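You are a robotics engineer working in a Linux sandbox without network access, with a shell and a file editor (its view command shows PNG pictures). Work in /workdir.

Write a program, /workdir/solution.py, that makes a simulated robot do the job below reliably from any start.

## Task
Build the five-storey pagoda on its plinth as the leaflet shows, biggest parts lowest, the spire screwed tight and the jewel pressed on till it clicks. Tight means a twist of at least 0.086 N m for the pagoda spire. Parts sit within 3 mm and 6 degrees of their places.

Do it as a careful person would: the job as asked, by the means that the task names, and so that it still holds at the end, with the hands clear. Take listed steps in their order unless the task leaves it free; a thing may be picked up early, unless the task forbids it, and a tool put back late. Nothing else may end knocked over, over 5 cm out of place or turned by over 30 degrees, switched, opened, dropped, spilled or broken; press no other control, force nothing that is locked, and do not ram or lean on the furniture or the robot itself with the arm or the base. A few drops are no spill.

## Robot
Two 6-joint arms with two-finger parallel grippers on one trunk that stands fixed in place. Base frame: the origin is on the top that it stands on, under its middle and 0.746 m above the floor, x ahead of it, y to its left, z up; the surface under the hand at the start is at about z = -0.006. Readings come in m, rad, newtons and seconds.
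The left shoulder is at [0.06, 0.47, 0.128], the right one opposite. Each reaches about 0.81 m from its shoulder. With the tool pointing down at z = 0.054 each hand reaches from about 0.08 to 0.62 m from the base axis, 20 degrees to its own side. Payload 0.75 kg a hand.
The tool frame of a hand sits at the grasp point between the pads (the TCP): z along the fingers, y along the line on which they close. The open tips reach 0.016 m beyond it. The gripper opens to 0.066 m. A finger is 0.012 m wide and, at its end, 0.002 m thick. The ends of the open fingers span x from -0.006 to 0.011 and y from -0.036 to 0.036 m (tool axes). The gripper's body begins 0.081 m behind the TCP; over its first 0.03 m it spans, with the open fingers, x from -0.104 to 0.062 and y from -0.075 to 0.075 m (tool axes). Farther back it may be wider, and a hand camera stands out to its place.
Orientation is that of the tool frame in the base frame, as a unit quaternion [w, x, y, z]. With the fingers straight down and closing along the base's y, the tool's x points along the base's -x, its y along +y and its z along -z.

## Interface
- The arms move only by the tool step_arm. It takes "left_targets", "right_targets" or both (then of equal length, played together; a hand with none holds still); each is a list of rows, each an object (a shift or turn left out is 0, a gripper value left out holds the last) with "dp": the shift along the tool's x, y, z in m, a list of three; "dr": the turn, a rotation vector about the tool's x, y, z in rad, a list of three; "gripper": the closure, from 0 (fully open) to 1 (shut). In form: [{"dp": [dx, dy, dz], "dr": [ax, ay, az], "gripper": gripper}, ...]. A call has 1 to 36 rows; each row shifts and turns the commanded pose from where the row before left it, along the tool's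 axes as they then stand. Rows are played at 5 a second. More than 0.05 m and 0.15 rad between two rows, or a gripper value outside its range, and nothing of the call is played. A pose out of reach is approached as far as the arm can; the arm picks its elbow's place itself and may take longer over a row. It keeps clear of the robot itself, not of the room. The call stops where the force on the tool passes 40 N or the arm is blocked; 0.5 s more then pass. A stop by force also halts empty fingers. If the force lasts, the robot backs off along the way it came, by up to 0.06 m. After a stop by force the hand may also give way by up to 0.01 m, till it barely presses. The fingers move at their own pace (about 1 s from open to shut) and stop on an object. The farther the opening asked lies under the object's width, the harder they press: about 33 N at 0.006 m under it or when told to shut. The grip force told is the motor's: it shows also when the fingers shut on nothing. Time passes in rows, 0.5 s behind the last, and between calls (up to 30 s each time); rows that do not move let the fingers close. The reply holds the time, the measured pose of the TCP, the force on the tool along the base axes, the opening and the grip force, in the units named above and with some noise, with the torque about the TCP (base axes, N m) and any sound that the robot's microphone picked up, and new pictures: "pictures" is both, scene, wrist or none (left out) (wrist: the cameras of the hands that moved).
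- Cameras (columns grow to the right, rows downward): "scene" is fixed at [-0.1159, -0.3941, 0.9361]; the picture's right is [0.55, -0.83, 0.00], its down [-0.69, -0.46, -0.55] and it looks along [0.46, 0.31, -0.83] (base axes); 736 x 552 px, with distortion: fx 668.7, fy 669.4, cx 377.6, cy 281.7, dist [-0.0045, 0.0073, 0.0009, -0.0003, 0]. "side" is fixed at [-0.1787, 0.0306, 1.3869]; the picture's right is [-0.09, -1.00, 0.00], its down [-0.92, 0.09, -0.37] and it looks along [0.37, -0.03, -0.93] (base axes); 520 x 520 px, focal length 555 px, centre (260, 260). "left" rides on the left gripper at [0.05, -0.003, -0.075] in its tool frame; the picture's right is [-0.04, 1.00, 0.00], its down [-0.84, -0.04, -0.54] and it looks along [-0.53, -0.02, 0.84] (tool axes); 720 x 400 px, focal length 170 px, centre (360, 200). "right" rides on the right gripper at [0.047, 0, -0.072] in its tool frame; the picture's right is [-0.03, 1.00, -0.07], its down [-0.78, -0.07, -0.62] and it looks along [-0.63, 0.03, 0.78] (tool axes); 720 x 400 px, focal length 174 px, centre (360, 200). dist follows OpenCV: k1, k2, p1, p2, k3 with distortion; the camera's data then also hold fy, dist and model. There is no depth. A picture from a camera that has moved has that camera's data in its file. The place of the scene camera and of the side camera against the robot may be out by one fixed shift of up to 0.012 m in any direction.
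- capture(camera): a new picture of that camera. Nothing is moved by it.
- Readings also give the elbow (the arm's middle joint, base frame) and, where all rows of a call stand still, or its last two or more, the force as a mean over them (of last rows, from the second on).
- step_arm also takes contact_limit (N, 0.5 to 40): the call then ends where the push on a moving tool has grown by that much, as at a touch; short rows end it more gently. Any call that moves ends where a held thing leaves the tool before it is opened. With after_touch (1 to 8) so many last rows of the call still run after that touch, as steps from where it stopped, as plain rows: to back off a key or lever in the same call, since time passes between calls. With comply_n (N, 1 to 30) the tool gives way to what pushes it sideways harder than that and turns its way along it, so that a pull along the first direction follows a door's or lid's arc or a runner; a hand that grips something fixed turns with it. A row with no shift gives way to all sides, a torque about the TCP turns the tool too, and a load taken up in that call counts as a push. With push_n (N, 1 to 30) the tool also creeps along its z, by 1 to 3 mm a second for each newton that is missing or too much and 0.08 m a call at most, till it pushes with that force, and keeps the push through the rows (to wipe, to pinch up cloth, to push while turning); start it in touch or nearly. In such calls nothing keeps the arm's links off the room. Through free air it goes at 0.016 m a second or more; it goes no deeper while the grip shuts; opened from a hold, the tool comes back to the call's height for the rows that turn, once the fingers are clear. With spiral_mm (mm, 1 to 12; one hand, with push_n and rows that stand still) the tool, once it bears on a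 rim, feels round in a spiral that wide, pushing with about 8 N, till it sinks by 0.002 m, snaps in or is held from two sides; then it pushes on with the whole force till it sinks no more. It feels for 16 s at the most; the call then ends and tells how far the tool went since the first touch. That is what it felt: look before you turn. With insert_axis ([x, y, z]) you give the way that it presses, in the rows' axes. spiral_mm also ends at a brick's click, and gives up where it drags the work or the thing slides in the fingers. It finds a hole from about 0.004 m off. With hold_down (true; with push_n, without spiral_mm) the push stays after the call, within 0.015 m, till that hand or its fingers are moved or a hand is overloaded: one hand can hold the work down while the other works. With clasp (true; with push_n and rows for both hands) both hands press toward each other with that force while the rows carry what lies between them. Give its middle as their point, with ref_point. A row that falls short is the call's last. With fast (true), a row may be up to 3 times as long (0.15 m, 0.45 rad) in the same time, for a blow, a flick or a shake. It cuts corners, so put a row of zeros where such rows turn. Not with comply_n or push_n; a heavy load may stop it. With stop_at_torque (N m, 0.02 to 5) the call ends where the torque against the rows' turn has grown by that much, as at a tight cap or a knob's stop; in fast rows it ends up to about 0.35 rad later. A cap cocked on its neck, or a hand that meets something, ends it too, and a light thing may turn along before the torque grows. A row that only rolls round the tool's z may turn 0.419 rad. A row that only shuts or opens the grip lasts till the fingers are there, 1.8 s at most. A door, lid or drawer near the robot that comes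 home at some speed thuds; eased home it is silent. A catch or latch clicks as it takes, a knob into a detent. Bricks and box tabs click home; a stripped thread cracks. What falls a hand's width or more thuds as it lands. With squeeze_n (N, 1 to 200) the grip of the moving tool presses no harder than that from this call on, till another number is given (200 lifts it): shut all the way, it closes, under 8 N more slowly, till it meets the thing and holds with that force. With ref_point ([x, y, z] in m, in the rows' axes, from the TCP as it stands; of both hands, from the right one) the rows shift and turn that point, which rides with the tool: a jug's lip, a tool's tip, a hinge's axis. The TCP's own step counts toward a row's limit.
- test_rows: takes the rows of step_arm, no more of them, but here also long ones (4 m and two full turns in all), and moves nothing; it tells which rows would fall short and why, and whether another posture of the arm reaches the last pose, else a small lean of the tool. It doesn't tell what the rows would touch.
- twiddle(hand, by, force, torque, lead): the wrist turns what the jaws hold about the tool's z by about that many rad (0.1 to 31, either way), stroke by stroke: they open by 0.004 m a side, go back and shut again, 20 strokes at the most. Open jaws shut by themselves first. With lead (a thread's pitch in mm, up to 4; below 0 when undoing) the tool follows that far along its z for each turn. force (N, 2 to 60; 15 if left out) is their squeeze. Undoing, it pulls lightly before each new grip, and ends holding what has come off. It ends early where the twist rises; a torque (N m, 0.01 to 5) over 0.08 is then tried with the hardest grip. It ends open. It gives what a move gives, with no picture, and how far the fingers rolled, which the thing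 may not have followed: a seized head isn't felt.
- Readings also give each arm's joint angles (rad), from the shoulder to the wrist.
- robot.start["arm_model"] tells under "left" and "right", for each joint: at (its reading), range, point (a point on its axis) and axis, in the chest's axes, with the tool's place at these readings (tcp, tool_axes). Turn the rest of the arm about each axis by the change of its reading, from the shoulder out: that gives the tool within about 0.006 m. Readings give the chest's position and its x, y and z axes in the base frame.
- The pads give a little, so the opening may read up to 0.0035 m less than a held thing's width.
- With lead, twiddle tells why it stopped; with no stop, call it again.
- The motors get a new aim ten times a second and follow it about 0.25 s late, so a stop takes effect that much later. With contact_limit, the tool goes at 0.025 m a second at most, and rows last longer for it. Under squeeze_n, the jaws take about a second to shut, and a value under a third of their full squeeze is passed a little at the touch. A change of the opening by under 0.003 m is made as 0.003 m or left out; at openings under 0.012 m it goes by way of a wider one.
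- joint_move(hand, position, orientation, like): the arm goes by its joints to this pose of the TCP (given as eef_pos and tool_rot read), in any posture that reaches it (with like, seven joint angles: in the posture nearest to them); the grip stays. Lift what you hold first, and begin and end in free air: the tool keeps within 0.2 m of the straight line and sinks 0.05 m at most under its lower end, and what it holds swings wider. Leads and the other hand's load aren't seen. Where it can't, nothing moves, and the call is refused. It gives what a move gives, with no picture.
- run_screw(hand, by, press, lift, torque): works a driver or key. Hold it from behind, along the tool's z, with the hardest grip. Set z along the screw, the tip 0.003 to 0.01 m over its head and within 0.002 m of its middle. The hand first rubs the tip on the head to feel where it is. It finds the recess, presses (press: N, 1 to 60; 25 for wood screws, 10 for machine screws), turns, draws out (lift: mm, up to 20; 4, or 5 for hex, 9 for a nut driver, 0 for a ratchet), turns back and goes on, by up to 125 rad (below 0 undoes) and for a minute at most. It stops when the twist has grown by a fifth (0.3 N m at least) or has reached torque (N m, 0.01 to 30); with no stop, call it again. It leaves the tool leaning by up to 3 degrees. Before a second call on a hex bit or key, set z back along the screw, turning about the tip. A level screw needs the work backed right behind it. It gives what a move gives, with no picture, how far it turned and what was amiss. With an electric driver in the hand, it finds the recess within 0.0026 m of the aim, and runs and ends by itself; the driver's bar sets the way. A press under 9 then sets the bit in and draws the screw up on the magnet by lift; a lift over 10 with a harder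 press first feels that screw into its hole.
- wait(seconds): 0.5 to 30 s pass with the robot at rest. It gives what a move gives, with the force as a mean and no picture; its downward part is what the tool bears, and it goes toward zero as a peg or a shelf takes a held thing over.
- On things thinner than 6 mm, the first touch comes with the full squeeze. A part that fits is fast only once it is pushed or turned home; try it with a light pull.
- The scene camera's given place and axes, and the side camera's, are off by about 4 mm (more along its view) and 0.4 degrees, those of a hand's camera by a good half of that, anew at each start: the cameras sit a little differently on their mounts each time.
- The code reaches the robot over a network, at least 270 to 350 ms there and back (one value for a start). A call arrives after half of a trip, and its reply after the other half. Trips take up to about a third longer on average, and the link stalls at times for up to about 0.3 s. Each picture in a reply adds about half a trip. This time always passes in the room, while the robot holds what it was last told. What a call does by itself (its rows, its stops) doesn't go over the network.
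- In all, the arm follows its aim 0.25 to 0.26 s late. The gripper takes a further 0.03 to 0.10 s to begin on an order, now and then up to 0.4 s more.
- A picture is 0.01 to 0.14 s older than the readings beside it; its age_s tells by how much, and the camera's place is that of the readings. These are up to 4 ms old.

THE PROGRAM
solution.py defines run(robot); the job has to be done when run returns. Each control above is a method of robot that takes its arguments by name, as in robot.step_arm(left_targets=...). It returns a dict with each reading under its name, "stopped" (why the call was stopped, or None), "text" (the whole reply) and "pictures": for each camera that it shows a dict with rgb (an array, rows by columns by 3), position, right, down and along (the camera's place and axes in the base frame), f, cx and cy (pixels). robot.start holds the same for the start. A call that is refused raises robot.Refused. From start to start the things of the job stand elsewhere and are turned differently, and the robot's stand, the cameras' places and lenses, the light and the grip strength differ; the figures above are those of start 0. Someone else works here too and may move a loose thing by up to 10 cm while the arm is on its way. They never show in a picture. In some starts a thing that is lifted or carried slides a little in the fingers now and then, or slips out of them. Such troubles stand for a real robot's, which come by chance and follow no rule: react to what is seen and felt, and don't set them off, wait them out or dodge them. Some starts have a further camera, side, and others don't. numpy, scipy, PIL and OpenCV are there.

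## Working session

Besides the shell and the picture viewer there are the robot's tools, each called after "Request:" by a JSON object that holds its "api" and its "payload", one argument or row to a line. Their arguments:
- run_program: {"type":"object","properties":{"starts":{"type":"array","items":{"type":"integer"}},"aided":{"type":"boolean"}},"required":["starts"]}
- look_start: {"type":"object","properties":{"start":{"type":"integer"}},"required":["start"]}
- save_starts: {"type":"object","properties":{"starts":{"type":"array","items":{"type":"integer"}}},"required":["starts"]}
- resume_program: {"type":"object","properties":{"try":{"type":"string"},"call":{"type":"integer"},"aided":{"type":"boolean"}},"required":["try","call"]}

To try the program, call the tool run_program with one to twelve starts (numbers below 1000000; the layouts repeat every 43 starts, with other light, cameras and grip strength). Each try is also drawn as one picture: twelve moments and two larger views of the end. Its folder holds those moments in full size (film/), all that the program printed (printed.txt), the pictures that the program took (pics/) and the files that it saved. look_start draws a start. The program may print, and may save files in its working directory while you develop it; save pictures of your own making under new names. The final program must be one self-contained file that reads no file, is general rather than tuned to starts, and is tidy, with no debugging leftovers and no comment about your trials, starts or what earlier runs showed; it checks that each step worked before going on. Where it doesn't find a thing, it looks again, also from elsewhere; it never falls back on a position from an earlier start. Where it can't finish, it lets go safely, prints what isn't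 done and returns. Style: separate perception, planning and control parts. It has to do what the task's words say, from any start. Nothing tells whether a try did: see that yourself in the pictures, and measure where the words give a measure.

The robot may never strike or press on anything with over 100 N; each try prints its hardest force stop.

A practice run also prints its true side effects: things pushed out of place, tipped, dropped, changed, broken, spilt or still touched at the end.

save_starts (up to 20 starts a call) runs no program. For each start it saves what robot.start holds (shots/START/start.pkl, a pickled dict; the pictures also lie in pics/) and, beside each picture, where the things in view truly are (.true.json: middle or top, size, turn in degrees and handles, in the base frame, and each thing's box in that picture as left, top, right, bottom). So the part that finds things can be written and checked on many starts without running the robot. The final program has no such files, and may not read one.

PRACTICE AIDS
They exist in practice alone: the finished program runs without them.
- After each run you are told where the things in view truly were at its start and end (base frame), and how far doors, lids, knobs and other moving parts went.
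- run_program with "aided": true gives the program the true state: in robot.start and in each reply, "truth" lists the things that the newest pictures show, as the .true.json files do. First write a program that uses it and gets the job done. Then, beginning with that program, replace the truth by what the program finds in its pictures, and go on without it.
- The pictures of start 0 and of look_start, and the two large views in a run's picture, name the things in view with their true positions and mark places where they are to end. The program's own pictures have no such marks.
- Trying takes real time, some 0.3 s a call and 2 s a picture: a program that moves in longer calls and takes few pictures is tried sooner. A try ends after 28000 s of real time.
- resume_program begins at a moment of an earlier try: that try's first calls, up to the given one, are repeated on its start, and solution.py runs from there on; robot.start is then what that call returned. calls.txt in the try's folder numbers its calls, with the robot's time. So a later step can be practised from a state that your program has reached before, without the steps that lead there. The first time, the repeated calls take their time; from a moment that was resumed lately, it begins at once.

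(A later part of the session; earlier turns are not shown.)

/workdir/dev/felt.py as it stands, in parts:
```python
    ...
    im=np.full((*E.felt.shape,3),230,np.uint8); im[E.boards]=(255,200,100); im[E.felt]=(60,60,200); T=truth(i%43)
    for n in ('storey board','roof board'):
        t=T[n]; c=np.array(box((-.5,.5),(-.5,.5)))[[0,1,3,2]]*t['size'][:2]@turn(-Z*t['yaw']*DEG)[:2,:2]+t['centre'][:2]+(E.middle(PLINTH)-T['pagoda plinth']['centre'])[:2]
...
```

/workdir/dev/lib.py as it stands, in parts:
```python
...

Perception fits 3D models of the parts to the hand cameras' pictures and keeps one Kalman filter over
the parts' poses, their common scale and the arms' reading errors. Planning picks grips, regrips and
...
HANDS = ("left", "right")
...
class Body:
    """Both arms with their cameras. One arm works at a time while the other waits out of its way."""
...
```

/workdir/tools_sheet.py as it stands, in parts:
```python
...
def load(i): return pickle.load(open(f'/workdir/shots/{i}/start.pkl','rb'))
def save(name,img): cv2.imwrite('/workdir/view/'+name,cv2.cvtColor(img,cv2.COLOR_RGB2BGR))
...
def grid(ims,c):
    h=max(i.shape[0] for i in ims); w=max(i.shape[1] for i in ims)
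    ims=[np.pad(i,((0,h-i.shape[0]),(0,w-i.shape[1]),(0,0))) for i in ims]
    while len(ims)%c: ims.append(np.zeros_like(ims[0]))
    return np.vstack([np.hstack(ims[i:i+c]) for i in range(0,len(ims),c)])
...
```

```bash
cd /workdir && cat dev/du.py tools_sheet.py | head -60; ls shots/300 shots/300/pics; python3 -c "
import json; T=json.load(open('/workdir/shots/300/pics/000_scene.true.json')); print(type(T), T[:2] if isinstance(T,list) else T.keys())"; df -h /workdir | tail -1; du -sh runs shots
```

```text
import sys,os; os.environ['OMP_NUM_THREADS']=os.environ['OPENBLAS_NUM_THREADS']='1'; sys.path[:0]=['/workdir','/workdir/dev']
from lib import *; import lib
from tools_sheet import load,truth,save,grid,zoom,rd,crop
import pickle,time,glob
np.set_printoptions(precision=2,suppress=True,linewidth=200)
def tname(p): return {'plinth':'pagoda plinth','spire':'pagoda spire','jewel':'spire jewel'}.get(p.name) or p.name.replace(' ',' pagoda ')
BY={p.name:p for p in PARTS}
def draw(pic,things,z=2,only=None,cols=None):
    im=zoom(np.clip(pic.rgb,0,255).astype(np.uint8),z)
    for i,(s,M) in enumerate(things):
        if only is not None and i not in only: continue
        o=pic.outline(s,M,things[:i]+things[i+1:],3/z)
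        u=np.round((pic.project(apply(M,o.points))+0.5)*z-0.5).astype(int)
        im[u[:,1],u[:,0]]=cols[i] if cols else (0,255,0)
    return im
def campose(p): return frame_of_axes([p['right'],p['down'],p['along']],p['position'])
def tpose(t,part,s):
    R=turn(Z*t['yaw']*DEG); return frame(R,np.array(t['centre'])-[0,0,part.height*s/2])
def short(p): return p.kind[:2]+(str((STOREYS+ROOFS).index(p)%5) if p.kind in('storey','roof') else '')
def shot(S,p,size=220,pose=None):
    E=S.estimate; M=(inverse(E.camera(S.hand))@E.pose(p) if pose is None else pose)@E.sized; pic=S.picture
    u=pic.project(apply(M,p.shape.points)); c=(u.min(0)+u.max(0))/2; w=min(400,np.ptp(u,axis=0).max()*1.3+10); z=size/w
    im=cv2.warpAffine(np.clip(pic.rgb,0,255).astype(np.uint8),np.c_[np.eye(2)*z,size/2-c*z],(size,size),flags=cv2.INTER_CUBIC)
    o=pic.outline(p.shape,M,S.things([p]),4/z); v=np.clip(((pic.project(apply(M,o.points))-c)*z+size/2).round().astype(int),0,size-1); im[v[:,1],v[:,0]]=(0,255,0)
    cv2.putText(im,short(p)+' %.2f/%d'%S.seen.get(p,(0,0)),(2,12),0,.45,(255,255,0)); return im
import copyreg
def _part(n): return BY[n]
copyreg.pickle(Part,lambda p:(_part,(p.name,)))
def _compat(cls,**defaults):
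    def ss(s,d): s.__dict__.update({k:f() for k,f in defaults.items()}); s.__dict__.update(d)
    cls.__setstate__=ss
_compat(Estimate,conviction=Counter); _compat(Stacker,snags=list); _compat(Scout,kit=lambda:np.array([.3,-.2,0]))
import pickle,sys,numpy as np,cv2,json
def load(i): return pickle.load(open(f'/workdir/shots/{i}/start.pkl','rb'))
def save(name,img): cv2.imwrite('/workdir/view/'+name,cv2.cvtColor(img,cv2.COLOR_RGB2BGR))
import glob
def truth(i):
    d={}
    for f in glob.glob(f'/workdir/shots/{i}/pics/*.true.json'):
        for t in json.load(open(f))['things']: d[t['name']]=t
    return d
def rd(f): return cv2.cvtColor(cv2.imread(f),cv2.COLOR_BGR2RGB)
def grid(ims,c):
    h=max(i.shape[0] for i in ims); w=max(i.shape[1] for i in ims)
    ims=[np.pad(i,((0,h-i.shape[0]),(0,w-i.shape[1]),(0,0))) for i in ims]
    while len(ims)%c: ims.append(np.zeros_like(ims[0]))
    return np.vstack([np.hstack(ims[i:i+c]) for i in range(0,len(ims),c)])
def zoom(im,z): return cv2.resize(im,None,fx=z,fy=z,interpolation=cv2.INTER_CUBIC)
def crop(im,x0,y0,x1,y1,z,step=10,gam=1):
    c=zoom(im[y0:y1,x0:x1],z)
    if gam!=1: c=(255*(c/255.)**gam).astype(np.uint8)
    for x in range(-(-x0//step)*step,x1,step):
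        X=int((x-x0+0.5)*z); cv2.putText(c,str(x),(X-12,12),0,0.35,(255,255,0),1)
        for y in range(-(-y0//step)*step,y1,step): cv2.circle(c,(X,int((y-y0+0.5)*z)),1,(0,255,0),-1)
    for y in range(-(-y0//step)*step,y1,step): cv2.putText(c,str(y),(0,int((y-y0+0.5)*z)+4),0,0.35,(255,255,0),1)
    return c
shots/300:
pics
start.pkl

shots/300/pics:
000_left.json
000_left.png
000_left.true.json
000_right.json
000_right.png
000_right.true.json
000_scene.json
000_scene.png
000_scene.true.json
000_side.json
000_side.png
000_side.true.json
<class 'dict'> dict_keys(['time_s', 'things'])
/dev/vda        252G   12G   70G  15% /
9.5G	runs
383M	shots
```

Request:
{"api": "save_starts", "payload": {
  "starts": [320,321,322,323,324,325,326,327,328,329,330,331,332,333,334,335,336,337,338,339]
}}

```text
shots/320: start.pkl, pics/000_scene.true.json, pics/000_right.true.json, pics/000_left.true.json, pics/000_side.true.json
shots/321: start.pkl, pics/000_scene.true.json, pics/000_right.true.json, pics/000_left.true.json, pics/000_side.true.json
shots/322: start.pkl, pics/000_scene.true.json, pics/000_right.true.json, pics/000_left.true.json, pics/000_side.true.json
shots/323: start.pkl, pics/000_scene.true.json, pics/000_right.true.json, pics/000_left.true.json, pics/000_side.true.json
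shots/324: start.pkl, pics/000_scene.true.json, pics/000_right.true.json, pics/000_left.true.json, pics/000_side.true.json
shots/325: start.pkl, pics/000_scene.true.json, pics/000_right.true.json, pics/000_left.true.json, pics/000_side.true.json
shots/326: start.pkl, pics/000_scene.true.json, pics/000_right.true.json, pics/000_left.true.json, pics/000_side.true.json
shots/327: start.pkl, pics/000_scene.true.json, pics/000_right.true.json, pics/000_left.true.json, pics/000_side.true.json
shots/328: start.pkl, pics/000_scene.true.json, pics/000_right.true.json, pics/000_left.true.json, pics/000_side.true.json
shots/329: start.pkl, pics/000_scene.true.json, pics/000_right.true.json, pics/000_left.true.json, pics/000_side.true.json
shots/330: start.pkl, pics/000_scene.true.json, pics/000_right.true.json, pics/000_left.true.json, pics/000_side.true.json
shots/331: start.pkl, pics/000_scene.true.json, pics/000_right.true.json, pics/000_left.true.json, pics/000_side.true.json
shots/332: start.pkl, pics/000_scene.true.json, pics/000_right.true.json, pics/000_left.true.json, pics/000_side.true.json
shots/333: start.pkl, pics/000_scene.true.json, pics/000_right.true.json, pics/000_left.true.json, pics/000_side.true.json
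shots/334: start.pkl, pics/000_scene.true.json, pics/000_right.true.json, pics/000_left.true.json, pics/000_side.true.json
shots/335: start.pkl, pics/000_scene.true.json, pics/000_right.true.json, pics/000_left.true.json, pics/000_side.true.json
shots/336: start.pkl, pics/000_scene.true.json, pics/000_right.true.json, pics/000_left.true.json, pics/000_side.true.json
shots/337: start.pkl, pics/000_scene.true.json, pics/000_right.true.json, pics/000_left.true.json, pics/000_side.true.json
shots/338: start.pkl, pics/000_scene.true.json, pics/000_right.true.json, pics/000_left.true.json, pics/000_side.true.json
shots/339: start.pkl, pics/000_scene.true.json, pics/000_right.true.json, pics/000_left.true.json, pics/000_side.true.json
```

Request:
{"api": "save_starts", "payload": {
  "starts": [340,341,342,343,344,345,346,347,348,349,350,351,352,353,354,355,356,357,358,359]
}}

```text
shots/340: start.pkl, pics/000_scene.true.json, pics/000_right.true.json, pics/000_left.true.json, pics/000_side.true.json
shots/341: start.pkl, pics/000_scene.true.json, pics/000_right.true.json, pics/000_left.true.json, pics/000_side.true.json
shots/342: start.pkl, pics/000_scene.true.json, pics/000_right.true.json, pics/000_left.true.json, pics/000_side.true.json
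shots/343: start.pkl, pics/000_scene.true.json, pics/000_right.true.json, pics/000_left.true.json, pics/000_side.true.json
shots/344: start.pkl, pics/000_scene.true.json, pics/000_right.true.json, pics/000_left.true.json, pics/000_side.true.json
shots/345: start.pkl, pics/000_scene.true.json, pics/000_right.true.json, pics/000_left.true.json, pics/000_side.true.json
shots/346: start.pkl, pics/000_scene.true.json, pics/000_right.true.json, pics/000_left.true.json, pics/000_side.true.json
shots/347: start.pkl, pics/000_scene.true.json, pics/000_right.true.json, pics/000_left.true.json, pics/000_side.true.json
shots/348: start.pkl, pics/000_scene.true.json, pics/000_right.true.json, pics/000_left.true.json, pics/000_side.true.json
shots/349: start.pkl, pics/000_scene.true.json, pics/000_right.true.json, pics/000_left.true.json, pics/000_side.true.json
shots/350: start.pkl, pics/000_scene.true.json, pics/000_right.true.json, pics/000_left.true.json, pics/000_side.true.json
shots/351: start.pkl, pics/000_scene.true.json, pics/000_right.true.json, pics/000_left.true.json, pics/000_side.true.json
shots/352: start.pkl, pics/000_scene.true.json, pics/000_right.true.json, pics/000_left.true.json, pics/000_side.true.json
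shots/353: start.pkl, pics/000_scene.true.json, pics/000_right.true.json, pics/000_left.true.json, pics/000_side.true.json
shots/354: start.pkl, pics/000_scene.true.json, pics/000_right.true.json, pics/000_left.true.json, pics/000_side.true.json
shots/355: start.pkl, pics/000_scene.true.json, pics/000_right.true.json, pics/000_left.true.json, pics/000_side.true.json
shots/356: start.pkl, pics/000_scene.true.json, pics/000_right.true.json, pics/000_left.true.json, pics/000_side.true.json
shots/357: start.pkl, pics/000_scene.true.json, pics/000_right.true.json, pics/000_left.true.json, pics/000_side.true.json
shots/358: start.pkl, pics/000_scene.true.json, pics/000_right.true.json, pics/000_left.true.json, pics/000_side.true.json
shots/359: start.pkl, pics/000_scene.true.json, pics/000_right.true.json, pics/000_left.true.json, pics/000_side.true.json
```

Request:
{"api": "save_starts", "payload": {
  "starts": [360,361,362,363,364,365,366,367,368,369,370,371,372,373,374,375,376,377,378,379]
}}

```text
shots/360: start.pkl, pics/000_scene.true.json, pics/000_right.true.json, pics/000_left.true.json, pics/000_side.true.json
shots/361: start.pkl, pics/000_scene.true.json, pics/000_right.true.json, pics/000_left.true.json, pics/000_side.true.json
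shots/362: start.pkl, pics/000_scene.true.json, pics/000_right.true.json, pics/000_left.true.json, pics/000_side.true.json
shots/363: start.pkl, pics/000_scene.true.json, pics/000_right.true.json, pics/000_left.true.json, pics/000_side.true.json
shots/364: start.pkl, pics/000_scene.true.json, pics/000_right.true.json, pics/000_left.true.json, pics/000_side.true.json
shots/365: start.pkl, pics/000_scene.true.json, pics/000_right.true.json, pics/000_left.true.json, pics/000_side.true.json
shots/366: start.pkl, pics/000_scene.true.json, pics/000_right.true.json, pics/000_left.true.json, pics/000_side.true.json
shots/367: start.pkl, pics/000_scene.true.json, pics/000_right.true.json, pics/000_left.true.json, pics/000_side.true.json
shots/368: start.pkl, pics/000_scene.true.json, pics/000_right.true.json, pics/000_left.true.json, pics/000_side.true.json
shots/369: start.pkl, pics/000_scene.true.json, pics/000_right.true.json, pics/000_left.true.json, pics/000_side.true.json
shots/370: start.pkl, pics/000_scene.true.json, pics/000_right.true.json, pics/000_left.true.json, pics/000_side.true.json
shots/371: start.pkl, pics/000_scene.true.json, pics/000_right.true.json, pics/000_left.true.json, pics/000_side.true.json
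shots/372: start.pkl, pics/000_scene.true.json, pics/000_right.true.json, pics/000_left.true.json, pics/000_side.true.json
shots/373: start.pkl, pics/000_scene.true.json, pics/000_right.true.json, pics/000_left.true.json, pics/000_side.true.json
shots/374: start.pkl, pics/000_scene.true.json, pics/000_right.true.json, pics/000_left.true.json, pics/000_side.true.json
shots/375: start.pkl, pics/000_scene.true.json, pics/000_right.true.json, pics/000_left.true.json, pics/000_side.true.json
shots/376: start.pkl, pics/000_scene.true.json, pics/000_right.true.json, pics/000_left.true.json, pics/000_side.true.json
shots/377: start.pkl, pics/000_scene.true.json, pics/000_right.true.json, pics/000_left.true.json, pics/000_side.true.json
shots/378: start.pkl, pics/000_scene.true.json, pics/000_right.true.json, pics/000_left.true.json, pics/000_side.true.json
shots/379: start.pkl, pics/000_scene.true.json, pics/000_right.true.json, pics/000_left.true.json, pics/000_side.true.json
```

Request:
{"api": "save_starts", "payload": {
  "starts": [380,381,382,383,384,385,386,387,388,389,390,391,392,393,394,395,396,397,398,399]
}}

```text
shots/380: start.pkl, pics/000_scene.true.json, pics/000_right.true.json, pics/000_left.true.json, pics/000_side.true.json
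shots/381: start.pkl, pics/000_scene.true.json, pics/000_right.true.json, pics/000_left.true.json, pics/000_side.true.json
shots/382: start.pkl, pics/000_scene.true.json, pics/000_right.true.json, pics/000_left.true.json, pics/000_side.true.json
shots/383: start.pkl, pics/000_scene.true.json, pics/000_right.true.json, pics/000_left.true.json, pics/000_side.true.json
shots/384: start.pkl, pics/000_scene.true.json, pics/000_right.true.json, pics/000_left.true.json, pics/000_side.true.json
shots/385: start.pkl, pics/000_scene.true.json, pics/000_right.true.json, pics/000_left.true.json, pics/000_side.true.json
shots/386: start.pkl, pics/000_scene.true.json, pics/000_right.true.json, pics/000_left.true.json, pics/000_side.true.json
shots/387: start.pkl, pics/000_scene.true.json, pics/000_right.true.json, pics/000_left.true.json, pics/000_side.true.json
shots/388: start.pkl, pics/000_scene.true.json, pics/000_right.true.json, pics/000_left.true.json, pics/000_side.true.json
shots/389: start.pkl, pics/000_scene.true.json, pics/000_right.true.json, pics/000_left.true.json, pics/000_side.true.json
shots/390: start.pkl, pics/000_scene.true.json, pics/000_right.true.json, pics/000_left.true.json, pics/000_side.true.json
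shots/391: start.pkl, pics/000_scene.true.json, pics/000_right.true.json, pics/000_left.true.json, pics/000_side.true.json
shots/392: start.pkl, pics/000_scene.true.json, pics/000_right.true.json, pics/000_left.true.json, pics/000_side.true.json
shots/393: start.pkl, pics/000_scene.true.json, pics/000_right.true.json, pics/000_left.true.json, pics/000_side.true.json
shots/394: start.pkl, pics/000_scene.true.json, pics/000_right.true.json, pics/000_left.true.json, pics/000_side.true.json
shots/395: start.pkl, pics/000_scene.true.json, pics/000_right.true.json, pics/000_left.true.json, pics/000_side.true.json
shots/396: start.pkl, pics/000_scene.true.json, pics/000_right.true.json, pics/000_left.true.json, pics/000_side.true.json
shots/397: start.pkl, pics/000_scene.true.json, pics/000_right.true.json, pics/000_left.true.json, pics/000_side.true.json
shots/398: start.pkl, pics/000_scene.true.json, pics/000_right.true.json, pics/000_left.true.json, pics/000_side.true.json
shots/399: start.pkl, pics/000_scene.true.json, pics/000_right.true.json, pics/000_left.true.json, pics/000_side.true.json
```

```bash
cd /workdir/dev && cat > screen.py <<'P'
from du import *
import json
class R:
    Refused=Exception
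rows=[]
for i in range(300,400):
    r=R(); r.start=load(i); B=Body(r); row=[i]
    for h in HANDS:
        im=r.start['pictures'][h]['rgb'].astype(np.float32); g=im.mean(2)
        d1=np.abs(g[:,1:]-g[:,:-1]); d4=np.abs(g[:,5:]-g[:,:-5]); top=(d4>np.percentile(d4,98))
        sharp=np.percentile((d1[:,2:-2]/(d4+1e-3))[top],90)
        grain=np.median(np.abs(cv2.Laplacian(g,cv2.CV_32F)))/g.mean()*100
        w=im*B.gains[h]; T=json.load(open('/workdir/shots/%d/pics/000_%s.true.json'%(i,h)))['things']; px=[]
        for t in T:
            if 'storey' in t['name'] and 'board' not in t['name'] or 'pagoda roof' in t['name']:
                b=[int(max(0,x)) for x in t['box']]; px.append(w[b[1]:b[3],b[0]:b[2]].reshape(-1,3))
        px=np.log(np.vstack(px+[np.ones((1,3))])+8); rg=px[:,0]-px[:,1]; s=px[rg>=np.percentile(rg,96)]; m=np.median(s,0)
        row+=[B.gains[h].mean(),sharp,grain,m[0]-m[1],m[0]-2*m[1]+m[2],(im.max(2)>250).mean()*100,r.start['pictures'][h]['f']]
    rows.append(row)
A=np.array(rows); np.save('screen.npy',A)
names='gain sharp grain r-g r-2g+b clip f'.split()
for k,n in enumerate(names):
    for j,h in enumerate('LR'):
        v=A[:,1+k+7*j]; o=np.argsort(v); print(h,n,'lo',*['%d:%.2f'%(A[q,0],v[q]) for q in o[:4]],'med %.2f'%np.median(v),'hi',*['%d:%.2f'%(A[q,0],v[q]) for q in o[-4:]])
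P
python3 screen.py; python3 - <<'P'
import sys; sys.path.insert(0,'/workdir/dev')
from du import *
import json
ims=[]
for i in range(300,400):
    im=load(i)['pictures']['scene']['rgb']; T=json.load(open('/workdir/shots/%d/pics/000_scene.true.json'%i))['things']
    b=[t['box'] for t in T if t['name']=='storey board'] or [[300,300,400,400]]; c=np.reshape(b[0],(2,2)).mean(0)
    x=cv2.getRectSubPix(im,(200,160),tuple(map(float,c))); x=cv2.resize(x,(130,104),interpolation=cv2.INTER_AREA); cv2.putText(x,str(i),(2,12),0,.45,(255,255,0)); ims.append(x)
save('s.png',grid(ims,10))
P
```

```text
Traceback (most recent call last):
  File "/workdir/dev/screen.py", line 16, in <module>
    b=[int(max(0,x)) for x in t['box']]; px.append(w[b[1]:b[3],b[0]:b[2]].reshape(-1,3))
                              ~^^^^^^^
KeyError: 'box'
```

View /workdir/view/s.png

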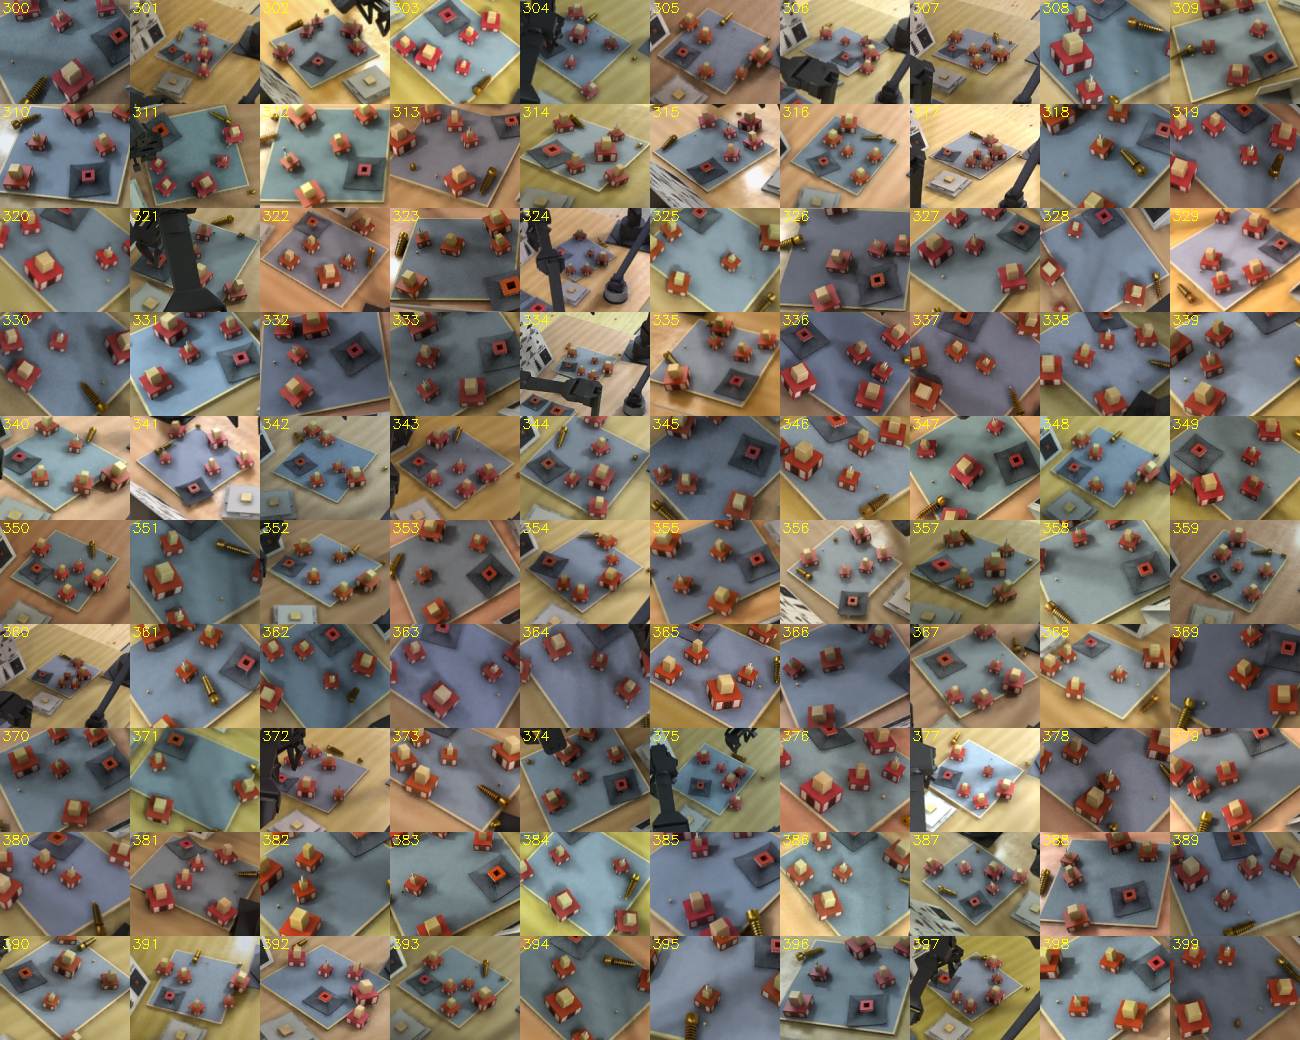

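```bash
cd /workdir/dev && sed -i "s/if 'storey' in t\['name'\] and 'board' not in t\['name'\] or 'pagoda roof' in t\['name'\]:/if 'box' in t and ('pagoda storey' in t['name'] or 'pagoda roof' in t['name']):/" screen.py && python3 screen.py
```

```text
L gain lo 391:0.58 312:0.61 372:0.66 315:0.68 med 0.95 hi 399:1.35 353:1.36 370:1.73 350:1.75
R gain lo 391:0.69 358:0.69 396:0.72 312:0.74 med 1.03 hi 337:1.34 339:1.35 304:1.37 349:1.85
L sharp lo 384:0.37 327:0.38 350:0.38 377:0.38 med 0.54 hi 399:0.81 363:0.82 338:0.86 303:0.89
R sharp lo 353:0.37 360:0.37 315:0.37 316:0.38 med 0.57 hi 317:0.81 364:0.83 382:0.86 383:0.86
L grain lo 372:1.51 341:1.63 392:1.66 328:1.68 med 3.18 hi 380:5.99 349:6.02 320:6.25 399:7.53
R grain lo 358:1.26 362:1.55 315:1.57 316:1.78 med 3.37 hi 377:5.95 323:6.04 345:6.23 359:6.34
L r-g lo 344:0.69 322:0.72 328:0.72 359:0.72 med 0.87 hi 336:1.06 327:1.06 348:1.17 370:1.23
R r-g lo 324:0.71 386:0.71 388:0.73 345:0.73 med 0.90 hi 347:1.10 303:1.10 385:1.13 370:1.14
L r-2g+b lo 353:-0.21 388:0.21 317:0.28 301:0.31 med 0.69 hi 336:1.08 395:1.10 327:1.12 370:1.21
R r-2g+b lo 352:0.09 388:0.13 361:0.24 390:0.25 med 0.72 hi 357:1.18 311:1.21 349:1.23 327:1.29
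L clip lo 307:0.00 304:0.00 319:0.00 316:0.00 med 0.00 hi 392:17.14 329:18.14 391:21.80 315:22.76
R clip lo 301:0.00 302:0.00 304:0.00 315:0.00 med 0.05 hi 386:12.72 358:14.88 329:16.05 379:17.75
L f lo 391:160.90 335:161.30 315:161.40 378:162.50 med 181.10 hi 355:201.50 380:202.00 320:202.20 332:202.70
R f lo 306:160.50 341:160.90 386:161.60 318:161.70 med 178.70 hi 326:202.70 379:202.70 362:203.30 347:203.30
```

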